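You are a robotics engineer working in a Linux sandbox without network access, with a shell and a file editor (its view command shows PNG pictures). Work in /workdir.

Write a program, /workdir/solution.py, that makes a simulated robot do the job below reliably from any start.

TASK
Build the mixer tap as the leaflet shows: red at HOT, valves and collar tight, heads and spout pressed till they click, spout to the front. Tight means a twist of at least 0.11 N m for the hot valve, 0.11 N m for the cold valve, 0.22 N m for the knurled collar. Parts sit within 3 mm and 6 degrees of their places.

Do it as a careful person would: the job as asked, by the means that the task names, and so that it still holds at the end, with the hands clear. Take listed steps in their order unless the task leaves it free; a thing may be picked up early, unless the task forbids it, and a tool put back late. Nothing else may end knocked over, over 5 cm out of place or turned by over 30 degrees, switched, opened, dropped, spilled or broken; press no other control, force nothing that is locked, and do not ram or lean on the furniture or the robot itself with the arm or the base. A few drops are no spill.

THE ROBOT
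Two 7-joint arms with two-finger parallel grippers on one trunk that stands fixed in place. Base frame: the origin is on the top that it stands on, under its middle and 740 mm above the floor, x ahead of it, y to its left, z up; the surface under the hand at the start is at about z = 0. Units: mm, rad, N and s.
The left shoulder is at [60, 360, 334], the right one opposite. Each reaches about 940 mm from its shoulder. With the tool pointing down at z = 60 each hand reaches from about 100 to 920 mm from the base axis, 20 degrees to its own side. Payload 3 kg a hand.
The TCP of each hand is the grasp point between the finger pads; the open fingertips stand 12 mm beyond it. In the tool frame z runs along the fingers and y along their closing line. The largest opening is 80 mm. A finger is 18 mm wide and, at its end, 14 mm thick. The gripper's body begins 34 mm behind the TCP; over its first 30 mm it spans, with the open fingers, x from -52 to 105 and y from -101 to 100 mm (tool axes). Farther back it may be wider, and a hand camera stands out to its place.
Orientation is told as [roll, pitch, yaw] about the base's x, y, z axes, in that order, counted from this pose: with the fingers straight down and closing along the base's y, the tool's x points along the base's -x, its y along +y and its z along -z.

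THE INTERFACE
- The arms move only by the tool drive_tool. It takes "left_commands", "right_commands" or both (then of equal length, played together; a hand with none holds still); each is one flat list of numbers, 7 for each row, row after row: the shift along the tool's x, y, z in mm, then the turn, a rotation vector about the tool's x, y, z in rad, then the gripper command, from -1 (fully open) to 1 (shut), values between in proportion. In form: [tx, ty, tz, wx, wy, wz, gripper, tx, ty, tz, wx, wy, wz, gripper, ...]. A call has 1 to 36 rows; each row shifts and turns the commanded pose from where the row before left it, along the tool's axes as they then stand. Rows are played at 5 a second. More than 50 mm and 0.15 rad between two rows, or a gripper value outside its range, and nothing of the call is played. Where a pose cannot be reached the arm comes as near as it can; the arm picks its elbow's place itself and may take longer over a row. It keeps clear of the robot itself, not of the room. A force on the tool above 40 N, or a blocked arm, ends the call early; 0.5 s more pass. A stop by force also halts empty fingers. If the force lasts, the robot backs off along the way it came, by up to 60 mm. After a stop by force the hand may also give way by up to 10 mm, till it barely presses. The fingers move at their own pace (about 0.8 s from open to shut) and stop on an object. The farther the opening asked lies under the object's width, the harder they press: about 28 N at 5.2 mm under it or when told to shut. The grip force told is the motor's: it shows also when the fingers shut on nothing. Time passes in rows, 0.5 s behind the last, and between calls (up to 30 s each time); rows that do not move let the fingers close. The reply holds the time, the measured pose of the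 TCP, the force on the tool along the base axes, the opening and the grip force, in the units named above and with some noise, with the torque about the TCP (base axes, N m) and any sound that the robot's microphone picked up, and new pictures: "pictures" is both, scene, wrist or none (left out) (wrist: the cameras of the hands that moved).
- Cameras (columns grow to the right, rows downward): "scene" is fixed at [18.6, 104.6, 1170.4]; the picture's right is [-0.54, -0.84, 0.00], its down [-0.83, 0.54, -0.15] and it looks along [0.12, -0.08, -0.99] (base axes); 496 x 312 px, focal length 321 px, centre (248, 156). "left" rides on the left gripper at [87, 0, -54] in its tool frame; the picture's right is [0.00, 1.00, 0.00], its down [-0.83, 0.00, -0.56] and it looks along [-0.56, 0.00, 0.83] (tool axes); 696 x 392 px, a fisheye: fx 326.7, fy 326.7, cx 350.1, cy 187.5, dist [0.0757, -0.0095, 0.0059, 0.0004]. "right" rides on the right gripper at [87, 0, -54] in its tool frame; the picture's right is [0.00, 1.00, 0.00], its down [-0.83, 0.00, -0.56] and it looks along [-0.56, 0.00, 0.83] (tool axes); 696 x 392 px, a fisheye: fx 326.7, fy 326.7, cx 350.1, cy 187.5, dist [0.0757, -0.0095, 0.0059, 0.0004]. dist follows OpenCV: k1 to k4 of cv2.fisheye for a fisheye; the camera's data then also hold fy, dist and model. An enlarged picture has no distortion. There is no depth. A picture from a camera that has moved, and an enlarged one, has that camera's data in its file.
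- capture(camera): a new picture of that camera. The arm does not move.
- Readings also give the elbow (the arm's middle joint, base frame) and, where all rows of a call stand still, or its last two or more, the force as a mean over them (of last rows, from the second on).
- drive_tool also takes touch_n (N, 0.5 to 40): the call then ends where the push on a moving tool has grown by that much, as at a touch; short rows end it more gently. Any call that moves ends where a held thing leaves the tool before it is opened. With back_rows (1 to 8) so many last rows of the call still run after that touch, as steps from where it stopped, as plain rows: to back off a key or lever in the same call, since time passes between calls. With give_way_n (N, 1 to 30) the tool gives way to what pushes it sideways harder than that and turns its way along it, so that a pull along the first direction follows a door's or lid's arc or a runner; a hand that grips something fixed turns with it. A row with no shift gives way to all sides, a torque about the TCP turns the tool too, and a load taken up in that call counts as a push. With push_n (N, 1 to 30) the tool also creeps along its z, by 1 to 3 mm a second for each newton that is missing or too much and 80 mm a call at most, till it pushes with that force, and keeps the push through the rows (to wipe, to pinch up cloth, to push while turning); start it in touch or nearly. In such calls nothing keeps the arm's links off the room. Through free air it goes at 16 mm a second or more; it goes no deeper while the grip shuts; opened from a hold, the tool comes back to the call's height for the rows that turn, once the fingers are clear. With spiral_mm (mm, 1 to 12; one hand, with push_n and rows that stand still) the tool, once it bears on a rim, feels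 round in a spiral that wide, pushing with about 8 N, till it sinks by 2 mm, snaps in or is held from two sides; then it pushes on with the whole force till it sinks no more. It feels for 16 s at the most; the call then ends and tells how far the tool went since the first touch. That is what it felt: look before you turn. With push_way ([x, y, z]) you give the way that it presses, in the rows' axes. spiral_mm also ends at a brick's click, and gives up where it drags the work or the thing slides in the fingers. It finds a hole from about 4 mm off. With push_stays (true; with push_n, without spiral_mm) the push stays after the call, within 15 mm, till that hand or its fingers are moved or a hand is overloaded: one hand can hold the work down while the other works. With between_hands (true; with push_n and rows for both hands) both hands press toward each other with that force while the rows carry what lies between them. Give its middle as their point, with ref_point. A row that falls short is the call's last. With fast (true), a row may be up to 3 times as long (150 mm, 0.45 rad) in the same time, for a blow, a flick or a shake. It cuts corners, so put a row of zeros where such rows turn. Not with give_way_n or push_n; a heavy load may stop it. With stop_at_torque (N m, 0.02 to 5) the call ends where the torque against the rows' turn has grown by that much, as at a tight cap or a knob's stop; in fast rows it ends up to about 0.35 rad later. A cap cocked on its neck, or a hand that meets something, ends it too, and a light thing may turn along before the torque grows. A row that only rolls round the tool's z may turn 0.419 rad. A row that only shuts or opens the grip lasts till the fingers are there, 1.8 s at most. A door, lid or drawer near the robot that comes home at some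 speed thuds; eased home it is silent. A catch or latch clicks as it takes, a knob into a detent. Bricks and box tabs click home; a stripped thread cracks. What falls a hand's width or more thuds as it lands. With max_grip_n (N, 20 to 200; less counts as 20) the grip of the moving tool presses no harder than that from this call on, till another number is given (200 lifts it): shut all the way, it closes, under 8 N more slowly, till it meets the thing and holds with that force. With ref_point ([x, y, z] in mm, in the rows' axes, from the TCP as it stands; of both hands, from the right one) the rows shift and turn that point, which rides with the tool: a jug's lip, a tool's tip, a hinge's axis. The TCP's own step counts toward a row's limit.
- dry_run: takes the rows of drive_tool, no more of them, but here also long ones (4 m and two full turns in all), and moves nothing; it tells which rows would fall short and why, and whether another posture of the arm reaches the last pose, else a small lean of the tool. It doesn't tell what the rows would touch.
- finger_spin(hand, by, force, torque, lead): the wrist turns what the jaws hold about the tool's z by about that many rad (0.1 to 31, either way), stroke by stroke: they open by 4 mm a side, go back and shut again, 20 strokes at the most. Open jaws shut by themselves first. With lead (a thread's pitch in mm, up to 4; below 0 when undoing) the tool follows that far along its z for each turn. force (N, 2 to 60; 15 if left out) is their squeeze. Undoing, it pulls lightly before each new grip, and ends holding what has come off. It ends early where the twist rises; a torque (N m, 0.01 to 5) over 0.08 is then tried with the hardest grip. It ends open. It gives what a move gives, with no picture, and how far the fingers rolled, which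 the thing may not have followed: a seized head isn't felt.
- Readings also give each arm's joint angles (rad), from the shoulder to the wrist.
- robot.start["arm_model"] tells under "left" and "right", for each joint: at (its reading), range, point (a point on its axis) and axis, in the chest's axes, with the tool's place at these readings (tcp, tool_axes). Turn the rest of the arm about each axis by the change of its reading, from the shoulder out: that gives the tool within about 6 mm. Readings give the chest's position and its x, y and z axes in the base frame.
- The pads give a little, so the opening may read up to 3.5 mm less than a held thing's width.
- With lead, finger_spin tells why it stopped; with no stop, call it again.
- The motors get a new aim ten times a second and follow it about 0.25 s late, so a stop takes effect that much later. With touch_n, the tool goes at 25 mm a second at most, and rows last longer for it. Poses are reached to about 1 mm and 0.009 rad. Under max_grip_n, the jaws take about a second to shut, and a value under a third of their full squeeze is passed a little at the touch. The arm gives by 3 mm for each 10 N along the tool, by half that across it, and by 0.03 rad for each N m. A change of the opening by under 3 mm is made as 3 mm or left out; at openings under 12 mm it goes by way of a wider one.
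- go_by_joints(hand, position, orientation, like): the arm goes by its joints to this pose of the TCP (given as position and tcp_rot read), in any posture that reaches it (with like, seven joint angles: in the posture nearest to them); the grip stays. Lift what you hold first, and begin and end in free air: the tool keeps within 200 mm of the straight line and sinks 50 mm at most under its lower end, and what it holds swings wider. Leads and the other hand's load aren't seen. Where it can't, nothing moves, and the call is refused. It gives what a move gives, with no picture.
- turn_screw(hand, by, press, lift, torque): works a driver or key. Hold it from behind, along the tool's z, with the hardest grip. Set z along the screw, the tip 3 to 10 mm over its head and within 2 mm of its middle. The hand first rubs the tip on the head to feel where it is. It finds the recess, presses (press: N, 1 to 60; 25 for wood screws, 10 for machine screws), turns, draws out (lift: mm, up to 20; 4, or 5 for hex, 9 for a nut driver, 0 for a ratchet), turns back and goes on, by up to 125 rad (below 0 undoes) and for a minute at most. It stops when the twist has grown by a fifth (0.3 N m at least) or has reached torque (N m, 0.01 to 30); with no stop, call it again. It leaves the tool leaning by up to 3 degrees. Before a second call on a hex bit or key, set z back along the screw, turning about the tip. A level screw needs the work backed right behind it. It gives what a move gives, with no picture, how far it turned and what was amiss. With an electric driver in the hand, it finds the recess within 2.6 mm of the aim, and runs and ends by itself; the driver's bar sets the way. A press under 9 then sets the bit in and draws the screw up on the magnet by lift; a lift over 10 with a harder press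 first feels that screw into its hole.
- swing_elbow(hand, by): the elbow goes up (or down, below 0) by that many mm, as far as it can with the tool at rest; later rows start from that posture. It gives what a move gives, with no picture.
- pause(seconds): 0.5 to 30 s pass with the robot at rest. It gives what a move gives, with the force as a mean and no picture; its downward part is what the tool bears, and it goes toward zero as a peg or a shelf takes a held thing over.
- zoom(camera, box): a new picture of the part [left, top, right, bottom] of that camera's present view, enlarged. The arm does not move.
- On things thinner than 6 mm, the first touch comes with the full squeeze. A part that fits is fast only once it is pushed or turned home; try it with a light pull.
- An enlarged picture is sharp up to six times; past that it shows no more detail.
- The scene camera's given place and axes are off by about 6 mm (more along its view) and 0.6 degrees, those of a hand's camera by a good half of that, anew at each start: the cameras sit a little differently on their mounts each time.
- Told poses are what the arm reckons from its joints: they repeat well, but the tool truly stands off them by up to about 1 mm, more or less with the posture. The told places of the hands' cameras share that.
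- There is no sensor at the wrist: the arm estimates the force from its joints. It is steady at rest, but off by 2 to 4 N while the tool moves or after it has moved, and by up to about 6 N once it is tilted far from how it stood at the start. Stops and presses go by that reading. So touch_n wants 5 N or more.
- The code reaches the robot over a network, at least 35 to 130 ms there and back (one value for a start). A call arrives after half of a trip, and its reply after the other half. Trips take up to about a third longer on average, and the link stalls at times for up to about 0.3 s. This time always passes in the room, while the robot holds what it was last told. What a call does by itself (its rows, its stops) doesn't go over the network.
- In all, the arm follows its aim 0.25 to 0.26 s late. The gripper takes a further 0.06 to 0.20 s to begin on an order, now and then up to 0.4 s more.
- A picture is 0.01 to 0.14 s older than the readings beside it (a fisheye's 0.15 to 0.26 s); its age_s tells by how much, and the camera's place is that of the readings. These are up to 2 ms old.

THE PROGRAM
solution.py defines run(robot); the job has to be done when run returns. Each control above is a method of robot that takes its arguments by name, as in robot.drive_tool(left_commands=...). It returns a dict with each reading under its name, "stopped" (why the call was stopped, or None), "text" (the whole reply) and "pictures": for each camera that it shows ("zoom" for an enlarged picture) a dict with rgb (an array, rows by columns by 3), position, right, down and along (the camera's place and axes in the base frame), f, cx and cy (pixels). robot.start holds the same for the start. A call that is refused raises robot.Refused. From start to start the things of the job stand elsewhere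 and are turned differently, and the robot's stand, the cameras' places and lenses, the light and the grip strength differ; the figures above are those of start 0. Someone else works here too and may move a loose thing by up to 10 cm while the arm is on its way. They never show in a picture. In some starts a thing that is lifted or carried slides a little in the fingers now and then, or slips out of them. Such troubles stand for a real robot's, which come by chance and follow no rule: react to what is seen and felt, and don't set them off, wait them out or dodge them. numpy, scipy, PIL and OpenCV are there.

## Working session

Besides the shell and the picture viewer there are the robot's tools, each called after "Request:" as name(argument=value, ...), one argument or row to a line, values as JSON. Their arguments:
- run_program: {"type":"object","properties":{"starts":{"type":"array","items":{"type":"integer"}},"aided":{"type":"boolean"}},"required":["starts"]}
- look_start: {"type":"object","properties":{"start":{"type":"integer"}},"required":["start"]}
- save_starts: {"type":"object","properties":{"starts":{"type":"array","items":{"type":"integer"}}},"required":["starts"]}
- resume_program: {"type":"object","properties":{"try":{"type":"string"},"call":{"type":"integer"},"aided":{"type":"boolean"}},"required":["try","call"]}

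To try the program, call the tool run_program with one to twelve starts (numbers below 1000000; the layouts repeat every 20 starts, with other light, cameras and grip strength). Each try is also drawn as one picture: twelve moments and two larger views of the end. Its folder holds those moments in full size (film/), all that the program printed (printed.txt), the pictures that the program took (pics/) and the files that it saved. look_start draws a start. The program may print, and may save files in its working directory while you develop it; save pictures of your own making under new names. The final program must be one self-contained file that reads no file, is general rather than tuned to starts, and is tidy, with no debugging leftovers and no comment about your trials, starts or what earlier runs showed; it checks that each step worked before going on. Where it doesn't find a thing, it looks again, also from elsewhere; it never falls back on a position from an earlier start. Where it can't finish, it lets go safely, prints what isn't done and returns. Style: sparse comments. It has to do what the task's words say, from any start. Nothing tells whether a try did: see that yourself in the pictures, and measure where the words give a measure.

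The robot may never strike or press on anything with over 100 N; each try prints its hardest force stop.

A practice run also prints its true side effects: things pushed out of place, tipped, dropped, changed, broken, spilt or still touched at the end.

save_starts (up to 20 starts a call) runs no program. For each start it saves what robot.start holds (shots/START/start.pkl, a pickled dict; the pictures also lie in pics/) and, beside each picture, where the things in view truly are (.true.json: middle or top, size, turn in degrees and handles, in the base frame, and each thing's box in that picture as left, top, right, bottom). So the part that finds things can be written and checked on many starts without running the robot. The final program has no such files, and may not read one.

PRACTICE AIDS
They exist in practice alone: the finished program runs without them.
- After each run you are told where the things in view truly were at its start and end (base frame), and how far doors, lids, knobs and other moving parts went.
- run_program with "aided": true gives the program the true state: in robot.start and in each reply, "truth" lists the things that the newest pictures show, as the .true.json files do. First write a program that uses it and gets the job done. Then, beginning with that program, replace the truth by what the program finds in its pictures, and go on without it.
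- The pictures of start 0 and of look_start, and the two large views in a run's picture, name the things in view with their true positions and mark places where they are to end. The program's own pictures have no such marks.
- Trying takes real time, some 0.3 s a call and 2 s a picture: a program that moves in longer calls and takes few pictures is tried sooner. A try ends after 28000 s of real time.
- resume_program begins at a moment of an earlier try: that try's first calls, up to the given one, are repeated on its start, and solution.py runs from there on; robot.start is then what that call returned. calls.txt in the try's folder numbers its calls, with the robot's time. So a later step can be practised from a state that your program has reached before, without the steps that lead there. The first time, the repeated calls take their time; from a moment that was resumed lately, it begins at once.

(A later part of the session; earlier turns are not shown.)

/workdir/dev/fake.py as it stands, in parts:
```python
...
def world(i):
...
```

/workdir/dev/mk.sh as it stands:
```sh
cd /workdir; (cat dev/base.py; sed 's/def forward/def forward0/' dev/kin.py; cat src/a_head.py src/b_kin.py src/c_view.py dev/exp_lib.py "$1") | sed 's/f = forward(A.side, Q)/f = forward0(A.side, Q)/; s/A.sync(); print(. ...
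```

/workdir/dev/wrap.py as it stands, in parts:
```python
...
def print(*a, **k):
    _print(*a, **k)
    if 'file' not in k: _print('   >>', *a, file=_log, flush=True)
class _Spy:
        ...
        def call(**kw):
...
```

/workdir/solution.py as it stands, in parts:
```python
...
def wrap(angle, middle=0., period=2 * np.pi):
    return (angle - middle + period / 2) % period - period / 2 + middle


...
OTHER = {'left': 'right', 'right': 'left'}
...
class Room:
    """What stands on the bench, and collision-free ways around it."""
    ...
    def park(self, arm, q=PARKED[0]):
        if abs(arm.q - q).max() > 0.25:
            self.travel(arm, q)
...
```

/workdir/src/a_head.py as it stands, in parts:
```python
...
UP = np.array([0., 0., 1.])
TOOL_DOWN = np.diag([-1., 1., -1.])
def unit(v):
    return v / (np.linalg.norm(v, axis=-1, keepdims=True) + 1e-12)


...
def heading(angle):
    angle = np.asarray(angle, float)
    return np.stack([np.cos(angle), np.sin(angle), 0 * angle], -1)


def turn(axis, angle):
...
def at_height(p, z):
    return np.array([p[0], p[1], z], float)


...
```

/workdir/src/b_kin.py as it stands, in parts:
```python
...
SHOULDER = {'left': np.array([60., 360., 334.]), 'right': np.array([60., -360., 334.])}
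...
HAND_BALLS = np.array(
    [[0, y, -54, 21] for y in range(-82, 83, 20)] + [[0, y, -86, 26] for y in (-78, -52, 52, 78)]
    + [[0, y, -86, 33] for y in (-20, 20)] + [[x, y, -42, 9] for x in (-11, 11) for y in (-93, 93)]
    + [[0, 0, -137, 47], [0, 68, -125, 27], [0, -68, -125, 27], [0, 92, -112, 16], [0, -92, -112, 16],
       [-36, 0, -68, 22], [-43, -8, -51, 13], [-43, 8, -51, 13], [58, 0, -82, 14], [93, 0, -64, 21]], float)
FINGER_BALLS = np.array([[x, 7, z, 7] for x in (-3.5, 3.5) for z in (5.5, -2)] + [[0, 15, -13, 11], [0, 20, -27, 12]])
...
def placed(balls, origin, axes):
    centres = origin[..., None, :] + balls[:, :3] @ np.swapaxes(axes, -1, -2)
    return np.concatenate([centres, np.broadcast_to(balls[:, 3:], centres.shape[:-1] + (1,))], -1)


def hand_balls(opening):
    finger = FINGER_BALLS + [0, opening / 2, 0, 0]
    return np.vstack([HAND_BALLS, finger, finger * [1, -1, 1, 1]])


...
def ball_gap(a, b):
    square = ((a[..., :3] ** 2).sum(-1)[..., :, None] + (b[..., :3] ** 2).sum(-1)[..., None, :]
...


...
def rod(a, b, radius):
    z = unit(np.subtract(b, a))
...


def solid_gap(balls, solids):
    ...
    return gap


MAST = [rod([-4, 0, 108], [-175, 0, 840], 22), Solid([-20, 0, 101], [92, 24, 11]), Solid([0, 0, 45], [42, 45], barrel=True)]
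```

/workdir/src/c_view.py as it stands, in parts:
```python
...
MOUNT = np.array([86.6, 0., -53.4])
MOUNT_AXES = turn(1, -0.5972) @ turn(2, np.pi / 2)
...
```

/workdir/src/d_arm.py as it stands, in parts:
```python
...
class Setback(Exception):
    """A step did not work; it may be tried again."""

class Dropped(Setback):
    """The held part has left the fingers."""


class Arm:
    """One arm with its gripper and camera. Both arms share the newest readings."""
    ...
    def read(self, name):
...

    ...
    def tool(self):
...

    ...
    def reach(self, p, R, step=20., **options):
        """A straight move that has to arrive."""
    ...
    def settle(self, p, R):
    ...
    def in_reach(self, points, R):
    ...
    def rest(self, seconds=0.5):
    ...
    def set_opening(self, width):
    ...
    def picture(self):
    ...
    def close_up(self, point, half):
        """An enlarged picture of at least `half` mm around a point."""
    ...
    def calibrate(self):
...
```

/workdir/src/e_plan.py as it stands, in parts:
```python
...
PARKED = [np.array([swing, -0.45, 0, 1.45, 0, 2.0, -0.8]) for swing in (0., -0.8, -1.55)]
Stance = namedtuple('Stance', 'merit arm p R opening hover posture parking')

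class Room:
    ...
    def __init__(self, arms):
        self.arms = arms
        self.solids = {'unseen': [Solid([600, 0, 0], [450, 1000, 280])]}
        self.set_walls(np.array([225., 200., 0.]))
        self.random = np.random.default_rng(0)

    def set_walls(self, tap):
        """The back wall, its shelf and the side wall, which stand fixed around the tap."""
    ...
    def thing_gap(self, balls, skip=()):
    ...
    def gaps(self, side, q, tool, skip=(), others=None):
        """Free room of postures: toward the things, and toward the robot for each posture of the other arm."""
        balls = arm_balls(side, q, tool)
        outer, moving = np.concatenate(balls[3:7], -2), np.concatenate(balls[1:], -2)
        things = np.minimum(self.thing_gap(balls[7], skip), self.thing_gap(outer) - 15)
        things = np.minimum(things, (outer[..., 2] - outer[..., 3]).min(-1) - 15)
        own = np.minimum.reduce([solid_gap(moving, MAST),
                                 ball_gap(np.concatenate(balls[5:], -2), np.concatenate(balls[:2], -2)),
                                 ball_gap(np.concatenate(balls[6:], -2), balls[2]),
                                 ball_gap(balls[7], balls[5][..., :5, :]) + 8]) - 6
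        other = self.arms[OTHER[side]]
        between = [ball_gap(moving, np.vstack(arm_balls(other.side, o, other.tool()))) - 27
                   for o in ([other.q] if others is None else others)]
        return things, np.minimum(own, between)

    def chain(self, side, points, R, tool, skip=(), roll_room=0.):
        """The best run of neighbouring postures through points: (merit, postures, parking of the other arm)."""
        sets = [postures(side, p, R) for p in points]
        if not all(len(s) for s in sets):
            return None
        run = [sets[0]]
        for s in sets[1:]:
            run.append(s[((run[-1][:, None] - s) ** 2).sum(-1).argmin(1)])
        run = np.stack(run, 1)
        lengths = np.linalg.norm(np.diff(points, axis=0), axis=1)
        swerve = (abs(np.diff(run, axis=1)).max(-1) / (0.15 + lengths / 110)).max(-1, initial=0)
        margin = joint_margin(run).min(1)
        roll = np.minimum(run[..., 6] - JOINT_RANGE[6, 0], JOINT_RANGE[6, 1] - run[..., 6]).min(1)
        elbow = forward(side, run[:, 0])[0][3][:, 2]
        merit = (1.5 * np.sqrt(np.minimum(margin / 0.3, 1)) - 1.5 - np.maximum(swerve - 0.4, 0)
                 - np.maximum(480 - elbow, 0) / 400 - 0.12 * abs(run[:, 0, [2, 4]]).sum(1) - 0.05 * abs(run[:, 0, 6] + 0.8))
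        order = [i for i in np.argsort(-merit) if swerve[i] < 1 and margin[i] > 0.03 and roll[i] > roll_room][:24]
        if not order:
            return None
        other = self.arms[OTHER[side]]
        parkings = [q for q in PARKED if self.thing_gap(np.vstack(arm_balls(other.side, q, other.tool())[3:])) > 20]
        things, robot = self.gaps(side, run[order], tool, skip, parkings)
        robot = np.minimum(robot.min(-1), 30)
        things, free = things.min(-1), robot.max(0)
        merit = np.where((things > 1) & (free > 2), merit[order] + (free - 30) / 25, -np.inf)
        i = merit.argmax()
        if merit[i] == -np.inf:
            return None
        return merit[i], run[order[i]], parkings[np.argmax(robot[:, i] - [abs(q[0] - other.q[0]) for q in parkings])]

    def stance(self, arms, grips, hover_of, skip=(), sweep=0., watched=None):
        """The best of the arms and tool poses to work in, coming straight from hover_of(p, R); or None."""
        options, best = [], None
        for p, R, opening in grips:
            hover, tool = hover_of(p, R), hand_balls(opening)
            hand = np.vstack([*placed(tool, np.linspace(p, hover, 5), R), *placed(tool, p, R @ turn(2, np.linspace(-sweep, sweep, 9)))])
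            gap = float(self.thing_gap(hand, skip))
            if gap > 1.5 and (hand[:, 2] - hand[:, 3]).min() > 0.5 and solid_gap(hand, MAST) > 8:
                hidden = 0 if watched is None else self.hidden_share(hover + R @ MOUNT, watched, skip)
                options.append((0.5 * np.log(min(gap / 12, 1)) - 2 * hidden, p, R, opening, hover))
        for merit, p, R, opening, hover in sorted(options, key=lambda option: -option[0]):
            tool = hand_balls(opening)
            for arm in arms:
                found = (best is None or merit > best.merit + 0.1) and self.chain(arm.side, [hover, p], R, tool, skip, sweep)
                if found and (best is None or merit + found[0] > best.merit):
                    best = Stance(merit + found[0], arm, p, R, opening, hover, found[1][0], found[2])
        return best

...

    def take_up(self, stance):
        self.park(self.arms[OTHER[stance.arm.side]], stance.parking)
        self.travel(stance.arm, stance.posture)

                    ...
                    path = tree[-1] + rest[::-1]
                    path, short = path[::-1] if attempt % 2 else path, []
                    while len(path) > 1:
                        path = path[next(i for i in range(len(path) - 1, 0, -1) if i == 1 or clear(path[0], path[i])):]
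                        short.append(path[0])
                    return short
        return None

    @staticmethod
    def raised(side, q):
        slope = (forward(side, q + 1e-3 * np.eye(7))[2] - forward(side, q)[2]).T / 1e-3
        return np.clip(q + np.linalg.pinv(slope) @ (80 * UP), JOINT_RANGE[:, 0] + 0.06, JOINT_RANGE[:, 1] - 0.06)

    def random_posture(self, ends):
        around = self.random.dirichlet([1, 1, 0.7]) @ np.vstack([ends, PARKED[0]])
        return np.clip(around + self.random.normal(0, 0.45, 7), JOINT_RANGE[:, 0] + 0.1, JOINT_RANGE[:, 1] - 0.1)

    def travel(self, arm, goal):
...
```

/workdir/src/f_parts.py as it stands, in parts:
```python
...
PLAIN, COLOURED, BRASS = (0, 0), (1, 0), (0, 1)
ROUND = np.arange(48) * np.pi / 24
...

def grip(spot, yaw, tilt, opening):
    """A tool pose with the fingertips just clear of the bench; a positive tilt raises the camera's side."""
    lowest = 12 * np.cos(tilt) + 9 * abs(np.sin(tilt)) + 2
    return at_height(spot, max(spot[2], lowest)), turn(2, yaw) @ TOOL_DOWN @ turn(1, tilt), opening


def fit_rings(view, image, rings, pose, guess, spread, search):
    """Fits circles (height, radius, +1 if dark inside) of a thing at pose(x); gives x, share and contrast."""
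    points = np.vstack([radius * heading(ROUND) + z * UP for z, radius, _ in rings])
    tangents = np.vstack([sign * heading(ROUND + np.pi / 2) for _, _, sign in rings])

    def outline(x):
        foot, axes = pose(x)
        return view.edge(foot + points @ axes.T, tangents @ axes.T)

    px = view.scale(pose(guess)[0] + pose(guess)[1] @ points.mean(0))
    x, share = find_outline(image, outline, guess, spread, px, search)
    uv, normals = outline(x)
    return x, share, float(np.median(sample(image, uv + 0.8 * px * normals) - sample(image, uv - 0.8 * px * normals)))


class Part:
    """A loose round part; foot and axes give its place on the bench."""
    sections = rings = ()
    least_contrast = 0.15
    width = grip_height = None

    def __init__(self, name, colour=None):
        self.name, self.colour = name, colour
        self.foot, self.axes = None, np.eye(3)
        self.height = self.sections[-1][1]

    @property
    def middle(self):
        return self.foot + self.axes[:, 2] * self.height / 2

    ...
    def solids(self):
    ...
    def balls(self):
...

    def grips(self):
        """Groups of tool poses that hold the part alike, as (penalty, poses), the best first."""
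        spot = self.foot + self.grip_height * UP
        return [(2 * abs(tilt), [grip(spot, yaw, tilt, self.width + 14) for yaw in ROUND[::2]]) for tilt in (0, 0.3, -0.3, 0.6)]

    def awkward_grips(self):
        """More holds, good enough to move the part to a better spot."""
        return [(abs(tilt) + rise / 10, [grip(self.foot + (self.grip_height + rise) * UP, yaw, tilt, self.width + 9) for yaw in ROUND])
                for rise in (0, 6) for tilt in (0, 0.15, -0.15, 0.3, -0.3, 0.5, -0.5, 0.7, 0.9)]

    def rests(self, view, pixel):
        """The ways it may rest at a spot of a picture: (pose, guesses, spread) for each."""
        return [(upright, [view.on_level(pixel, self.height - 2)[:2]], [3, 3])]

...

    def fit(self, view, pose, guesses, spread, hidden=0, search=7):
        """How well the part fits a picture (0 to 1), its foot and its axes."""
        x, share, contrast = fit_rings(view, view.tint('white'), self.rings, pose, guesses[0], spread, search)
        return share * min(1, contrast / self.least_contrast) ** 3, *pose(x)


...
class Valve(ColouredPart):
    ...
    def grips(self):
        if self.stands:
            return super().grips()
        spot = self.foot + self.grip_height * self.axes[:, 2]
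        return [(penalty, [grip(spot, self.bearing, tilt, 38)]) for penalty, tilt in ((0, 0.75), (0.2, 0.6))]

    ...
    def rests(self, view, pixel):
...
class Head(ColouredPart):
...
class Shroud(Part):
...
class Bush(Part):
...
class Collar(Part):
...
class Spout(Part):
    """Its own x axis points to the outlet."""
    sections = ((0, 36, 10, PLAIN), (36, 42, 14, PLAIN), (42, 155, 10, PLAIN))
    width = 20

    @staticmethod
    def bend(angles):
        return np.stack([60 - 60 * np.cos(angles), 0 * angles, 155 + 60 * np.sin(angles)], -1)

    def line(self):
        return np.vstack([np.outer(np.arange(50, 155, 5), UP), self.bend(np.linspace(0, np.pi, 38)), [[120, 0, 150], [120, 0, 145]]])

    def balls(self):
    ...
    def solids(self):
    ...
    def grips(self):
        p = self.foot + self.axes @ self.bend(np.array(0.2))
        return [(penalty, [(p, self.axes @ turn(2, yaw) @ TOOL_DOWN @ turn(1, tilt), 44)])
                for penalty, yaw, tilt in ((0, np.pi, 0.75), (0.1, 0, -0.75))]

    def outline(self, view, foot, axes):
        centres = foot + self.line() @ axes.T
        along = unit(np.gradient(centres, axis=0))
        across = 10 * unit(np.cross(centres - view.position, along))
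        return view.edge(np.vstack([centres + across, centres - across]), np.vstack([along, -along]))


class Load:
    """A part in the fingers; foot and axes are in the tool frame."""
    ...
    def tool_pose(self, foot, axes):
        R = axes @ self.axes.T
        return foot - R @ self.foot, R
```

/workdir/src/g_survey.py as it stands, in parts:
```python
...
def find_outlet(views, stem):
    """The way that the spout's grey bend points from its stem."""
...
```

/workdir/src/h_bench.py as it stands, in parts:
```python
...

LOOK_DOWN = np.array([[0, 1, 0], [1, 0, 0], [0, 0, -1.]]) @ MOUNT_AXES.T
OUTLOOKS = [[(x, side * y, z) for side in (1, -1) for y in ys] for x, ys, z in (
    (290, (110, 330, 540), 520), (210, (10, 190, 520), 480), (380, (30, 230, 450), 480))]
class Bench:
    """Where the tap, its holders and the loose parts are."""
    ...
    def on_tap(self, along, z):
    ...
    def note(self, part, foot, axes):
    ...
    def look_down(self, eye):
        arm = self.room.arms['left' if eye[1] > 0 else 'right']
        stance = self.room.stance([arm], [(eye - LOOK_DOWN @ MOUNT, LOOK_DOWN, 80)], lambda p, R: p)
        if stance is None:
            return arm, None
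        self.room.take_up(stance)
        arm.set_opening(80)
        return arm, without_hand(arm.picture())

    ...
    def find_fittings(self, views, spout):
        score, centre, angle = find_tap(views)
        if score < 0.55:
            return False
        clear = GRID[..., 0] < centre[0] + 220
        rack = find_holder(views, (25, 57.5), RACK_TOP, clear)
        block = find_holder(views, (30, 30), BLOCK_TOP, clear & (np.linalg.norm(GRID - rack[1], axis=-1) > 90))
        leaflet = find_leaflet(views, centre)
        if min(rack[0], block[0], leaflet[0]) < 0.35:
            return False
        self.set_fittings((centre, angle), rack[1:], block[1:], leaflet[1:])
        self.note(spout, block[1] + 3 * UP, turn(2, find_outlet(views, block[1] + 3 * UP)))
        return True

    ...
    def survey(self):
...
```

```bash
cd /workdir && python3 - <<'E'
p='src/f_parts.py'; s=open(p).read()
a=s.index('def grip(spot'); b=s.index('def fit_rings(')
s=s[:a]+'''def grips_at(spot, yaw, tilt, opening, penalty=0., lean=0., aside=0.):
    """Holds with the fingertips just clear of the bench; a positive tilt raises the camera's side."""
    yaw, tilt, opening, penalty, lean, aside = np.broadcast_arrays(np.atleast_1d(yaw), tilt, opening, penalty, lean, aside)
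    R = turn(2, yaw) @ TOOL_DOWN @ turn(0, lean) @ turn(1, tilt)
    p = spot + aside[:, None] * heading(yaw)
    p[:, 2] = np.maximum(p[:, 2], 2 + 9 * abs(R[:, 2, 0]) + (opening / 2 + 14) * abs(R[:, 2, 1]) + 12 * abs(R[:, 2, 2]))
    return Grips(p, R, opening, penalty)


'''+s[b:]
a=s.index('    def grips(self):\n        """Groups'); b=s.index('    def rests(self, view, pixel):\n        """The ways')
s=s[:a]+'''    def grips(self):
        """Groups of grips that hold the part alike, the best first."""
        return [grips_at(self.foot + self.grip_height * UP, ROUND, tilt, self.width + 14, 2 * abs(tilt))
                for tilt in (0, 0.3, -0.3, 0.6)]

    def awkward_grips(self, random, count=3000):
        """All sorts of holds, good enough to move the part to a better spot."""
        yaw, tilt, lean, rise, aside = random.uniform([0, -0.7, -1, 0, -2], [2 * np.pi, 0.9, 1, 7, 2], (count, 5)).T
        lean = 0.3 * lean ** 3
        return grips_at(self.foot + np.outer(self.grip_height + rise, UP), yaw, tilt, self.width + 9 + 20 * abs(lean),
                        abs(tilt) + 5 * abs(lean) + rise / 8 + abs(aside) / 8, lean, aside)

'''+s[b:]
a=s.index('        spot = self.foot + self.grip_height * self.axes[:, 2]'); b=s.index("    @staticmethod\n    def lying")
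s=s[:a]+'''        return [grips_at(self.foot + self.grip_height * self.axes[:, 2], self.bearing, tilt, 38, 0.75 - tilt) for tilt in (0.75, 0.6)]

    def awkward_grips(self, random, count=3000):
        if self.stands:
            return super().awkward_grips(random, count)
        holds = np.array([(0, 24, 0, 33), (0.2, 5, 0, 26), (0.3, 16, 0, 33), (0.3, 32, 0, 33), (0.5, 29, np.pi / 2, 67), (1.2, 49, 0, 18)])
        penalty, along, across, opening = random.choice(holds, count).T
        tilt, skew, aside = random.uniform([-0.6, -1, -5], [0.8, 1, 5], (count, 3)).T
        skew = 0.4 * skew ** 3 * (across == 0)
        yaw = self.bearing + across + skew + np.pi * random.integers(2, size=count)
        return grips_at(self.foot + np.outer(along, self.axes[:, 2]), yaw, tilt, opening + 15 * abs(skew),
                        penalty + abs(tilt) + 3 * abs(skew) + abs(aside) / 10, aside=aside)

'''+s[b:]
a=s.index('        p = self.foot + self.axes @ self.bend(np.array(0.2))'); b=s.index("    def outline(self, view, foot")
s=s[:a]+'''        spot, bearing = self.foot + self.axes @ self.bend(np.array(0.2)), np.arctan2(self.axes[1, 0], self.axes[0, 0])
        return [grips_at(spot, bearing + np.pi, 0.75, 44), grips_at(spot, bearing, -0.75, 44, 0.1)]

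'''+s[b:]
s=s.replace('''        return foot - R @ self.foot, R
''','''        return foot - R @ self.foot, R

    def grips(self, foot, axes, opening):
        return Grips(*self.tool_pose(foot, axes), np.full(len(axes), opening), np.zeros(len(axes)))
''')
open(p,'w').write(s)

p='src/b_kin.py'; s=open(p).read()
s=s.replace('''    finger = FINGER_BALLS + [0, opening / 2, 0, 0]
    return np.vstack([HAND_BALLS, finger, finger * [1, -1, 1, 1]])
''','''    finger = FINGER_BALLS + np.multiply.outer(opening, [[0, 0.5, 0, 0]])
    return np.concatenate([np.broadcast_to(HAND_BALLS, finger.shape[:-2] + HAND_BALLS.shape), finger, finger * [1, -1, 1, 1]], -2)
''')
s=s.replace('''    centres = origin[..., None, :] + balls[:, :3] @ np.swapaxes(axes, -1, -2)
    return np.concatenate([centres, np.broadcast_to(balls[:, 3:], centres.shape[:-1] + (1,))], -1)''','''    centres = origin[..., None, :] + balls[..., :3] @ np.swapaxes(axes, -1, -2)
    return np.concatenate([centres, np.broadcast_to(balls[..., 3:], centres.shape[:-1] + (1,))], -1)''')
s+="COLUMNS = [rod(at_height(shoulder, 0), shoulder, 68) for shoulder in SHOULDER.values()]\n"
open(p,'w').write(s)

p='src/e_plan.py'; s=open(p).read()
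s=s.replace("Stance = namedtuple","Grips = namedtuple('Grips', 'p R opening penalty')\nStance = namedtuple")
s=s.replace("ball_gap(balls[7], balls[5][..., :5, :]) + 8]) - 6","ball_gap(balls[7], balls[5][..., :5, :]) + 8]) - 2")
s=s.replace("other.tool()))) - 27","other.tool()))) / 2 - 5")
s=s.replace("merit = np.where((things > 1) & (free > 2), merit[order] + (free - 30) / 25, -np.inf)","merit = np.where((things > 1) & (free > 0.5), merit[order] + 0.6 * np.log(np.maximum(free, 0.5) / 25), -np.inf)")
s=s.replace("robot = np.minimum(robot.min(-1), 30)","robot = np.minimum(robot.min(-1), 25)")
a=s.index("    def stance("); b=s.index("    def take_up")
s=s[:a]+'''    def stance(self, arms, grips, rise, skip=(), sweep=0., watched=None):
        """The best of the arms and grips to work in, coming straight from `rise` away; or None."""
        tools, hovers = hand_balls(grips.opening), grips.p + rise
        hands = np.concatenate([placed(tools, grips.p + share * rise, grips.R) for share in (0, 0.15, 0.4, 0.7, 1)]
                               + [placed(tools, grips.p, grips.R @ turn(2, sweep * k / 4)) for k in range(-4, 5) if sweep], -2)
        things, robot = self.thing_gap(hands, skip), solid_gap(hands, MAST + COLUMNS) - 2
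        order = np.flatnonzero((things > 1.5) & (robot > 0.5) & ((hands[..., 2] - hands[..., 3]).min(-1) > 0.5))
        merits = 0.5 * np.log(np.minimum(things[order] / 12, 1)) - grips.penalty[order]
        if watched is not None and len(order):
            merits -= 2 * self.hidden_share((hovers + grips.R @ MOUNT)[order], watched, skip)
        hopes = merits + 0.6 * np.log(np.minimum(robot[order] / 25, 1))
        best = None
        for hope, merit, i in sorted(zip(hopes, merits, order), reverse=True)[:150]:
            for arm in arms:
                doubt = sum(failed.arm is arm and np.linalg.norm(failed.p - grips.p[i]) < 15
                            and np.linalg.norm(failed.R - grips.R[i]) < 0.3 for failed in self.failed)
                found = (best is None or hope - doubt > best.merit + 0.1) and self.chain(
                    arm.side, [hovers[i], grips.p[i]], grips.R[i], tools[i], skip, sweep)
                if found and (best is None or merit - doubt + found[0] > best.merit):
                    best = Stance(merit - doubt + found[0], arm, *(v[i] for v in grips[:3]), hovers[i], found[1][0], found[2])
        return best

    def hidden_share(self, eyes, points, skip):
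        lines = np.linspace(points, eyes[:, None], 25, axis=2)[:, :, 1:]
        return (self.thing_gap(np.concatenate([lines, 0 * lines[..., :1]], -1), skip) < 0).mean(1)

'''+s[b:]
s=s.replace("        self.random = np.random.default_rng(0)\n","        self.random = np.random.default_rng(0)\n        self.failed = []\n")
open(p,'w').write(s)
p='src/h_bench.py'; s=open(p).read()
s=s.replace("[(eye - LOOK_DOWN @ MOUNT, LOOK_DOWN, 80)], lambda p, R: p)","grips_at(eye + [40, 0, -90], 0, 0.6, 80), 0 * UP)")
s=s.replace("LOOK_DOWN = np.array([[0, 1, 0], [1, 0, 0], [0, 0, -1.]]) @ MOUNT_AXES.T\n","")
open(p,'w').write(s)
E
cat > dev/t_plan.py <<'E'
from fake import *
import time
def back(g): return 65*unit(UP-g.R[...,2])
for i in map(int,sys.argv[1:]):
    room,b,parts=world(i); t=time.time(); out=[]
    goals=[(90,88),(-90,88),(90,81),(-90,81),(90,126),(-90,126),(0,94),(0,99),(0,78)]
    order=list(range(9))
    if parts[0].axes[2,2]<0.5: order[:2]=[1,0]
    for k in order:
        part=parts[k]; g=b.on_tap(*goals[k]); best=None; anyp=None
        rim=part.middle+12*heading(ROUND[::6])+8*UP
        for G in part.grips():
            if best and -G.penalty[0]<best[0]: break
            for arm in room.arms.values():
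                pick=room.stance([arm],G,back(G),[part.name],watched=rim)
                if not pick: continue
                load=Load(part,pick.p,pick.R)
                place=room.stance([arm],load.grips(g,turn(2,[np.pi] if k==8 else ROUND[::2]),part.width+12),65*UP,[part.name,'seats'])
                if place and (best is None or pick.merit+place.merit>best[0]): best=(pick.merit+place.merit,arm.side[0],G.penalty[0])
        if not best or best[0]<-2:
            G=part.awkward_grips(room.random)
            pick=room.stance(room.arms.values(),G,back(G),[part.name],watched=rim)
            if pick: anyp=(pick.merit,pick.R[2,0],pick.R[2,1],pick.p[2],pick.opening,float(room.thing_gap(placed(hand_balls(pick.opening),pick.p,pick.R),[part.name])))
            out.append('VVSSHHBCP'[k]+('%s%.1f/%.1f'%(best[1],best[0],best[2]) if best else '')+(' relay %.1f t%.2f l%.2f z%d w%d gap%.0f;'%anyp if anyp else ' NONE;'))
        b.note(part,g,turn(2,np.pi))
    print(i,*out,round(time.time()-t))
E
cd dev; export OMP_NUM_THREADS=1 OPENBLAS_NUM_THREADS=1; python3 t_plan.py $(seq 0 9) > ../tmp/o1 2>&1 & python3 t_plan.py $(seq 10 19) > ../tmp/o2 2>&1; wait; cat ../tmp/o1 ../tmp/o2
```

```text
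0 C NONE; 11
1 9
2 V relay -0.2 t-0.00 l0.00 z14 w33 gap31; 12
3 Vl-2.2/1.2 relay -1.2 t0.25 l0.00 z38 w33 gap7; V relay -2.9 t0.33 l0.00 z16 w38 gap6; Cr-2.5/0.6 relay -1.7 t0.77 l-0.00 z19 w52 gap23; 15
4 7
5 11
6 14
7 Sr-2.2/0.6 relay -1.0 t-0.12 l0.02 z38 w47 gap12; 11
8 V NONE; C NONE; 15
9 Sr-2.1/0.0 relay -1.9 t-0.08 l0.09 z39 w48 gap8; 11
10 V relay -1.6 t0.42 l0.00 z16 w67 gap5; 7
11 V relay -1.0 t-0.05 l0.00 z14 w67 gap11; 11
12 C relay -2.2 t0.42 l0.04 z21 w52 gap16; 13
13 Vl-2.2/1.2 relay -1.2 t0.25 l0.00 z38 w33 gap7; V relay -1.6 t-0.33 l0.00 z16 w33 gap7; Sl-2.3/1.2 relay -1.3 t0.09 l-0.00 z38 w47 gap1000; 16
14 Vl-2.2/1.2 relay -1.2 t0.25 l0.00 z38 w33 gap7; V relay -0.6 t0.25 l0.00 z15 w33 gap8; Sr-2.6/1.2 relay -1.5 t0.72 l0.00 z38 w47 gap28; 18
15 V relay -1.5 t0.23 l0.00 z15 w38 gap13; Cr-2.4/0.6 relay -1.4 t0.45 l-0.01 z19 w52 gap19; 13
16 9
17 10
18 C relay -1.3 t0.77 l-0.00 z19 w52 gap25; 12
19 V relay -0.9 t-0.20 l0.00 z15 w26 gap14; Cl-2.6/0.6 relay -1.6 t0.39 l0.00 z19 w52 gap13; 17
```

```bash
cd /workdir/dev; cat > t_why.py <<'E'
from fake import *
def back(g): return 65*unit(UP-g.R[...,2])
goals=[(90,88),(-90,88),(90,81),(-90,81),(90,126),(-90,126),(0,94),(0,99),(0,78)]
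for i,k,upto in ((0,7,7),(0,7,0),(8,1,1),(8,7,7),(8,7,0),(3,1,1)):
    room,b,parts=world(i)
    for j in range(upto): b.note(parts[j],b.on_tap(*goals[j]),np.eye(3))
    part=parts[k]; G=part.awkward_grips(room.random,12000); rise=back(G); tools=hand_balls(G.opening)
    hands=np.concatenate([placed(tools,G.p+s*rise,G.R) for s in (0,.15,.4,.7,1)],-2)
    th=room.thing_gap(hands,[part.name]); rb=solid_gap(hands,MAST+COLUMNS)-2; fl=(hands[...,2]-hands[...,3]).min(-1)
    m=np.minimum(np.minimum(th,rb),fl*5)
    print('case',i,k,upto,(m>1.5).sum())
    for j in np.argsort(-m)[:3]:
        c=[room.chain(s,[G.p[j]+rise[j],G.p[j]],G.R[j],tools[j],[part.name]) for s in OTHER]
        print('  th %.1f rb %.1f pen %.1f'%(th[j],rb[j],G.penalty[j]),G.p[j].round(),'x',G.R[j][:,0],'z',G.R[j][:,2],min(room.solids,key=lambda n:solid_gap(hands[j],room.solids[n])+1e3*(n==part.name)),[x and round(x[0],1) for x in c])
E
python3 t_why.py
```

```text
case 0 7 7 1
  th 2.0 rb 4.3 pen 2.1 [192.   6.  25.] x [ 0.84 -0.1   0.54] z [ 0.54  0.09 -0.83] cold tap head [np.float64(-1.2), np.float64(-1.3)]
  th 0.2 rb 29.0 pen 2.5 [191.   6.  27.] x [ 0.92 -0.23  0.33] z [ 0.38  0.2  -0.91] deck [None, None]
  th 0.9 rb 0.1 pen 2.1 [191.   6.  27.] x [0.82 0.22 0.53] z [ 0.57 -0.14 -0.81] deck [None, None]
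case 0 7 0 3
  th 2.0 rb 22.8 pen 1.7 [194.   6.  25.] x [ 0.9  -0.08  0.42] z [ 0.43  0.18 -0.88] shroud 2 [np.float64(-0.2), np.float64(-0.4)]
  th 1.8 rb 13.2 pen 1.5 [191.   6.  23.] x [ 0.88 -0.02  0.47] z [ 0.47  0.15 -0.87] shroud 2 [np.float64(-0.5), np.float64(-0.7)]
  th 1.6 rb 12.4 pen 2.0 [192.   6.  24.] x [ 0.88 -0.06  0.48] z [ 0.48  0.16 -0.86] shroud 2 [np.float64(-0.6), np.float64(-0.7)]
case 8 1 1 0
  th -1.7 rb 120.8 pen 1.3 [305. -24.  16.] x [-0.1   0.95 -0.31] z [ 0.03 -0.31 -0.95] deck [None, None]
  th -1.8 rb 120.2 pen 1.3 [305. -24.  16.] x [-0.1   0.93 -0.35] z [ 0.04 -0.34 -0.94] deck [None, None]
  th -1.8 rb 119.6 pen 1.4 [305. -24.  17.] x [ 0.1  -0.92  0.38] z [ 0.04 -0.38 -0.92] deck [None, None]
case 8 7 7 3
  th 4.2 rb 2.1 pen 1.0 [ 186. -334.   23.] x [ 0.99 -0.14 -0.02] z [-0.01  0.08 -1.  ] deck [None, None]
  th 1.7 rb 1.7 pen 1.1 [ 186. -334.   25.] x [ 0.98 -0.2  -0.01] z [ 0.    0.06 -1.  ] deck [None, None]
  th 1.6 rb 3.9 pen 1.1 [ 186. -334.   22.] x [ 0.99 -0.14 -0.06] z [-0.04  0.1  -0.99] deck [None, None]
case 8 7 0 3
  th 4.2 rb 2.1 pen 1.0 [ 186. -334.   23.] x [ 0.99 -0.14 -0.02] z [-0.01  0.08 -1.  ] deck [None, None]
  th 1.7 rb 1.7 pen 1.1 [ 186. -334.   25.] x [ 0.98 -0.2  -0.01] z [ 0.    0.06 -1.  ] deck [None, None]
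  th 1.6 rb 3.9 pen 1.1 [ 186. -334.   22.] x [ 0.99 -0.14 -0.06] z [-0.04  0.1  -0.99] deck [None, None]
case 3 1 1 34
  th 8.8 rb 87.2 pen 1.7 [325. 403.  17.] x [ 0.29 -0.88  0.38] z [ 0.12 -0.36 -0.92] deck [np.float64(-0.8), None]
  th 8.4 rb 86.1 pen 1.6 [326. 402.  17.] x [ 0.3  -0.81  0.5 ] z [ 0.17 -0.47 -0.87] rack [np.float64(-0.9), None]
  th 7.5 rb 86.0 pen 1.8 [324. 405.  16.] x [ 0.32 -0.88  0.35] z [ 0.12 -0.33 -0.94] rack [np.float64(-0.7), None]
```

```bash
cd /workdir && python3 - <<'E'
p='src/f_parts.py'; s=open(p).read()
s=s.replace('''    p = spot + aside[:, None] * heading(yaw)
    p[:, 2] = np.maximum(p[:, 2], 2 + 9 * abs(R[:, 2, 0]) + (opening / 2 + 14) * abs(R[:, 2, 1]) + 12 * abs(R[:, 2, 2]))
    return Grips(p, R, opening, penalty)
''','''    p = spot + aside[:, None] * R[..., 0]
    lowest = 2 + 9 * abs(R[:, 2, 0]) + (opening / 2 + 14) * abs(R[:, 2, 1]) + 12 * abs(R[:, 2, 2])
    return Grips(p + R[..., 2] * (np.maximum(lowest - p[:, 2], 0) / R[:, 2, 2])[:, None], R, opening, penalty)
''')
s=s.replace("grips_at(self.foot + self.grip_height * self.axes[:, 2], self.bearing","grips_at(self.foot + 26.5 * self.axes[:, 2], self.bearing")
s=s.replace("random.uniform([-0.6, -1, -5], [0.8, 1, 5], (count, 3))","random.uniform([-0.6, -1, -6.5], [0.8, 1, 6.5], (count, 3))")
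s=s.replace("skew = 0.4 * skew ** 3 * (across == 0)","skew = np.where(across == 0, 0.4 * skew ** 3, 0.1 * skew)")
s=s.replace("count=3000","count=8000")
open(p,'w').write(s)
E
cat > src/i_handling.py <<'E'


# ---------------------------------------------------------------- fetching and placing

HOVER = 65.
Plan = namedtuple('Plan', 'merit pick place')


class Handler:
    """Takes parts from the bench and brings them over their places."""

    def __init__(self, room, bench):
        self.room, self.bench, self.arms = room, bench, list(room.arms.values())

    def pick_stance(self, arms, part, grips, sweep=0.):
        rim = part.middle + 8 * UP + 12 * heading(ROUND[::6])
        return self.room.stance(arms, grips, HOVER * unit(UP - grips.R[..., 2]), [part.name], sweep, rim)

    def place_stance(self, arm, load, foot, yaws):
        grips = load.grips(foot, turn(2, yaws), load.part.width + 12)
        return self.room.stance([arm], grips, HOVER * UP, [load.part.name, 'seats'])

    def plan(self, part, foot, yaws):
        best = None
        for grips in part.grips():
            for arm in self.arms:
                hopeless = best is not None and -grips.penalty[0] < best.merit
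                pick = None if hopeless else self.pick_stance([arm], part, grips)
                place = pick and self.place_stance(arm, Load(part, pick.p, pick.R), foot, yaws)
                if place and (best is None or pick.merit + place.merit > best.merit):
                    best = Plan(pick.merit + place.merit, pick, place)
        return best

    def look_closely(self, arm, part, hidden=0):
        """Measures a part anew from above it."""
        view = arm.close_up(part.middle, 42)
        score, foot, axes = part.refit(view, hidden)
        note('look', part.name, score, foot, foot - part.foot)
        if score < 0.5:
            raise Missing(f'the {part.name} is not where it was')
        self.bench.note(part, foot, axes)

    def close_in(self, part, stance, hidden=0):
        """Brings the open fingers around a part."""
        arm, hold = stance.arm, Load(part, stance.p, stance.R)
        arm.set_opening(stance.opening)
        self.room.take_up(stance)
        self.look_closely(arm, part, hidden)
        p, R = hold.tool_pose(part.foot, part.axes)
        hover = p + stance.hover - stance.p
        if self.room.thing_gap(placed(arm.tool(), p, R), [part.name]) < 0:
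            raise Setback(f'no room at the {part.name}')
        arm.reach(hover, R)
        if not arm.in_reach([(hover + p) / 2, p], R):
            self.room.failed.append(stance)
            raise Setback(f'the {part.name} is out of reach')
        if arm.line(p, R, step=5, touch_n=10)['stopped'] or np.linalg.norm(arm.p - p) > 4:
            self.room.failed.append(stance)
            arm.line(hover, R)
            raise Missing(f'the hand was held up at the {part.name}')
        arm.settle(p, R)

    def take(self, part, stance):
        arm = stance.arm
        self.close_in(part, stance)
        arm.set_opening(0)
        if arm.opening < 5:
            self.let_go(stance)
            raise Missing(f'the fingers missed the {part.name}')
        arm.load = Load(part, arm.p, arm.R)
        note('load', arm.load.foot)
        arm.load.centre()
        del self.room.solids[part.name]
        self.check_hold(arm)
        arm.reach(arm.p + part.lift * UP, arm.R, step=6)
        arm.reach(stance.hover, arm.R, step=10)

    def let_go(self, stance):
        arm = stance.arm
        arm.load = None
        arm.set_opening(stance.opening)
        arm.line(arm.p + stance.hover - stance.p, arm.R, step=10)

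    def check_hold(self, arm):
        load = arm.load
        if isinstance(load.part, Spout):
            arm.picture()
            return

        def pose(x):
            swing = turn(1, x[3])
            return arm.p + arm.R @ (swing @ load.foot + x[:3]), arm.R @ swing @ load.axes

        view = arm.close_up(arm.p, 36)
        score, foot, axes = load.part.fit(view, pose, [np.zeros(4)], np.array([2, 0.5, 2, 0.1]))
        note('hold', score, (foot - arm.p) @ arm.R - load.foot, Rotation.from_matrix(arm.R.T @ axes @ load.axes.T).as_rotvec() * 57.3)
E
cat >> src/f_parts.py <<'E'

    def centre(self):
        """Closing fingers push the part to their middle."""
        self.foot[1] -= (self.foot + self.axes[:, 2] * self.part.height / 2)[1]
E
python3 - <<'E'
p='/workdir/src/f_parts.py'; s=open(p).read()
s=s.replace('''    def fit(self, view, pose, guesses, spread, hidden=0, search=7):
        """How well''','''    def refit(self, view, hidden=0):
        def pose(x):
            swing = turn(2, x[2])
            return self.middle + at_height(x, 0) + swing @ (self.foot - self.middle), swing @ self.axes

        return self.fit(view, pose, [np.zeros(3)], np.array([3, 3, 0.1]), hidden)

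    def fit(self, view, pose, guesses, spread, hidden=0, search=7):
        """How well''')
s=s.replace("    width = grip_height = None\n","    width = grip_height = None\n    lift = 18\n")
s=s.replace("    width = 20\n","    width, lift = 20, 45\n\n    def refit(self, view, hidden=0):\n        return 1, self.foot, self.axes\n")
open(p,'w').write(s)
p='/workdir/src/d_arm.py'; s=open(p).read()
s=s.replace('''class Dropped(Setback):''','''class Missing(Setback):
    """A part has to be looked for again."""


class Dropped(Missing):''')
open(p,'w').write(s)
p='/workdir/src/h_bench.py'; s=open(p).read()
s=s.replace("turn(2, find_outlet(views, block[1] + 3 * UP)))","turn(2, find_outlet(views, block[1] + 3 * UP)) @ turn(1, 0.035))")
open(p,'w').write(s)
E
cat > dev/x1.py <<'E'


class Seat(Part):
    sections = ((0, 102, 15, PLAIN),)
    rings = ((100.6, 9.8, 1),)
class MiddleSeat(Part):
    sections = ((0, 112, 17, PLAIN),)
    rings = ((109.5, 14.5, 1),)
def true(robot, word):
    t = robot.truth; t = t['things'] if isinstance(t, dict) else t
    note('TRUE', [(x['name'], x['centre'], x['yaw'], x['tilt'], x['foot_top_z']) for x in t or [] if word in x['name']])
def run(robot):
    readings = dict(robot.start)
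    arms = {s: Arm(robot, s, readings) for s in OTHER}
    room = Room(arms)
    parts = [Valve('hot valve', 'red'), Valve('cold valve', 'blue'), Shroud('first shroud'), Shroud('second shroud'), Head('hot head', 'red'), Head('cold head', 'blue'), Bush('bush'), Collar('collar'), Spout('spout')]
    bench = Bench(room, parts); H = Handler(room, bench)
    for a in arms.values(): a.calibrate()
    bench.survey()
    for p in parts: note(p.name, p.middle)
    goals = [(90, 102, 88), (-90, 102, 88), (90, 142, 81), (-90, 142, 81), (90, 142, 126), (-90, 142, 126), (0, 112, 96), (0, 115, 104), (0, 118, 80)]
    for k, part in enumerate(parts):
        along, entry, low = goals[k]; spot = bench.on_tap(along, low); word = part.name.split()[-1]
        yaws = [np.pi] if k == 8 else ROUND[::2]
        plan = H.plan(part, spot, yaws); arm = plan.pick.arm
        note('=====', part.name, plan.merit)
        H.take(part, plan.pick)
        room.take_up(plan.place)
        H.check_hold(arm)
        mark = Seat('seat') if k < 2 else MiddleSeat('seat') if k == 6 else parts[k - 2] if k < 6 else parts[k - 1]
        if mark.foot is None: mark.foot = at_height(spot, 0)
        view = arm.close_up(at_height(spot, entry - 5), 32)
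        s, foot, _ = mark.refit(view, 2); note('mark', s, foot)
        if s > 0.5: spot = at_height(foot, low)
        p, R = arm.load.tool_pose(at_height(spot, entry + 4), plan.place.R @ arm.load.axes)
        arm.reach(p, R); arm.settle(p, R)
        foot = lambda: arm.p + arm.R @ arm.load.foot
        arm.line(p - (entry + 4 - low + (0 if k == 6 else 5)) * UP, R, step=2, touch_n=6); arm.rest(); note('foot', foot(), arm.read('mean force'))
        arm.close_up(arm.p, 45); true(robot, word)
        if k in (4, 5, 8):
            arm.line(arm.p - 30 * UP, R, step=1, touch_n=26); arm.rest(); note('foot', foot(), arm.read('mean force'))
            arm.close_up(arm.p, 45); true(robot, word)
            arm.line(arm.p + 4 * UP, R, step=2)
        f = foot(); axes = arm.R @ arm.load.axes
        if k in (0, 1, 7):
            H.let_go(plan.place); bench.note(part, f, np.eye(3))
            st = H.pick_stance(H.arms, part, part.grips()[0], 0.8); arm = st.arm
            H.close_in(part, st, 1); z = arm.p[2]
            for _ in range(4):
                r = arm.call('finger_spin', hand=arm.side, by=8, force=20, lead=2, torque=0.4)
                if 'stopped: ' in r['text']: break
            f[2] += arm.p[2] - z
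            H.let_go(st)
        else:
            H.let_go(plan.place)
        arm.close_up(at_height(spot, entry - 5), 45); true(robot, word)
        t = robot.truth; t = t['things'] if isinstance(t, dict) else t
        t = min(t, key=lambda x: np.linalg.norm(np.array(x['centre']) - f) + 1e3 * (word != x['name'].split()[-1]))
        bench.note(part, at_height(spot, t['foot_top_z'][0]), np.eye(3) if k < 8 else axes)
    room.park(arm)
E
cat > dev/mk.sh <<'E'
cd /workdir; cat src/[a-z]_*.py $@ dev/wrap.py > solution.py
E
sh dev/mk.sh dev/x1.py; cd dev; python3 t_why.py | sed -n 9,12p
```

```text
case 8 1 1 0
  th 0.6 rb 124.2 pen 1.9 [306. -19.  17.] x [ 0.01 -0.85  0.53] z [ 0.   -0.53 -0.85] deck [None, None]
  th 0.5 rb 124.1 pen 1.9 [306. -19.  17.] x [ 0.02 -0.8   0.59] z [ 0.01 -0.59 -0.8 ] deck [None, None]
  th 0.5 rb 124.4 pen 1.8 [306. -19.  17.] x [ 0.01 -0.8   0.6 ] z [ 0.01 -0.6  -0.8 ] deck [None, None]
```

Request:
run_program(
  starts=[17],
  aided=true,
)

```text
start 17: the program crashed; ended at 310 s after 227 calls; force stops 0; side effects: none; picture: runs/015_start17/film.png
truly, at the start (base frame, mm): valve shroud middle [321.0, -5.0, 22.0], turned -171.0 degrees; valve shroud middle [320.0, 128.0, 22.0], turned 175.0 degrees; spout bush middle [8.0, 195.0, 13.0], turned 42.0 degrees; hot valve middle [265.0, 368.0, 33.0], turned -90.0 degrees; hot tap head middle [267.0, -295.0, 16.0], turned -71.0 degrees; cold valve middle [265.0, 313.0, 33.0], turned -90.0 degrees; cold tap head middle [92.0, -167.0, 16.0], turned -67.0 degrees; knurled collar middle [163.0, -175.0, 10.0], turned -90.0 degrees; swan neck spout middle [267.0, -200.0, 115.0], turned -90.0 degrees; leaflet middle [534.0, -19.0, 133.0], turned -79.0 degrees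; thread tape reel middle [690.0, -460.0, 8.0], turned -90.0 degrees
truly, at the end (base frame, mm): valve shroud middle [321.0, -5.0, 22.0], turned -171.0 degrees; valve shroud middle [320.0, 128.0, 22.0], turned 175.0 degrees; spout bush middle [8.0, 195.0, 13.0], turned 42.0 degrees; hot valve middle [225.0, 140.0, 113.0], turned -135.0 degrees; hot tap head middle [267.0, -295.0, 16.0], turned -71.0 degrees; cold valve middle [265.0, 313.0, 33.0], turned -90.0 degrees; cold tap head middle [92.0, -167.0, 16.0], turned -67.0 degrees; knurled collar middle [163.0, -175.0, 10.0], turned -90.0 degrees; swan neck spout middle [267.0, -200.0, 115.0], turned -90.0 degrees; leaflet middle [534.0, -19.0, 133.0], turned -79.0 degrees
Traceback (most recent call last):
  File "solution.py", line 1262, in run
    try: _run(spy)
         ~~~~^^^^^
  File "solution.py", line 1183, in run
    H.take(part, plan.pick)
    ~~~~~~^^^^^^^^^^^^^^^^^
  File "solution.py", line 1125, in take
    self.close_in(part, stance)
    ~~~~~~~~~~~~~^^^^^^^^^^^^^^
  File "solution.py", line 1108, in close_in
    self.look_closely(arm, part, hidden)
    ~~~~~~~~~~~~~~~~~^^^^^^^^^^^^^^^^^^^
  File "solution.py", line 1100, in look_closely
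    raise Missing(f'the {part.name} is not where it was')
<run_path>.Missing: the cold valve is not where it was
```

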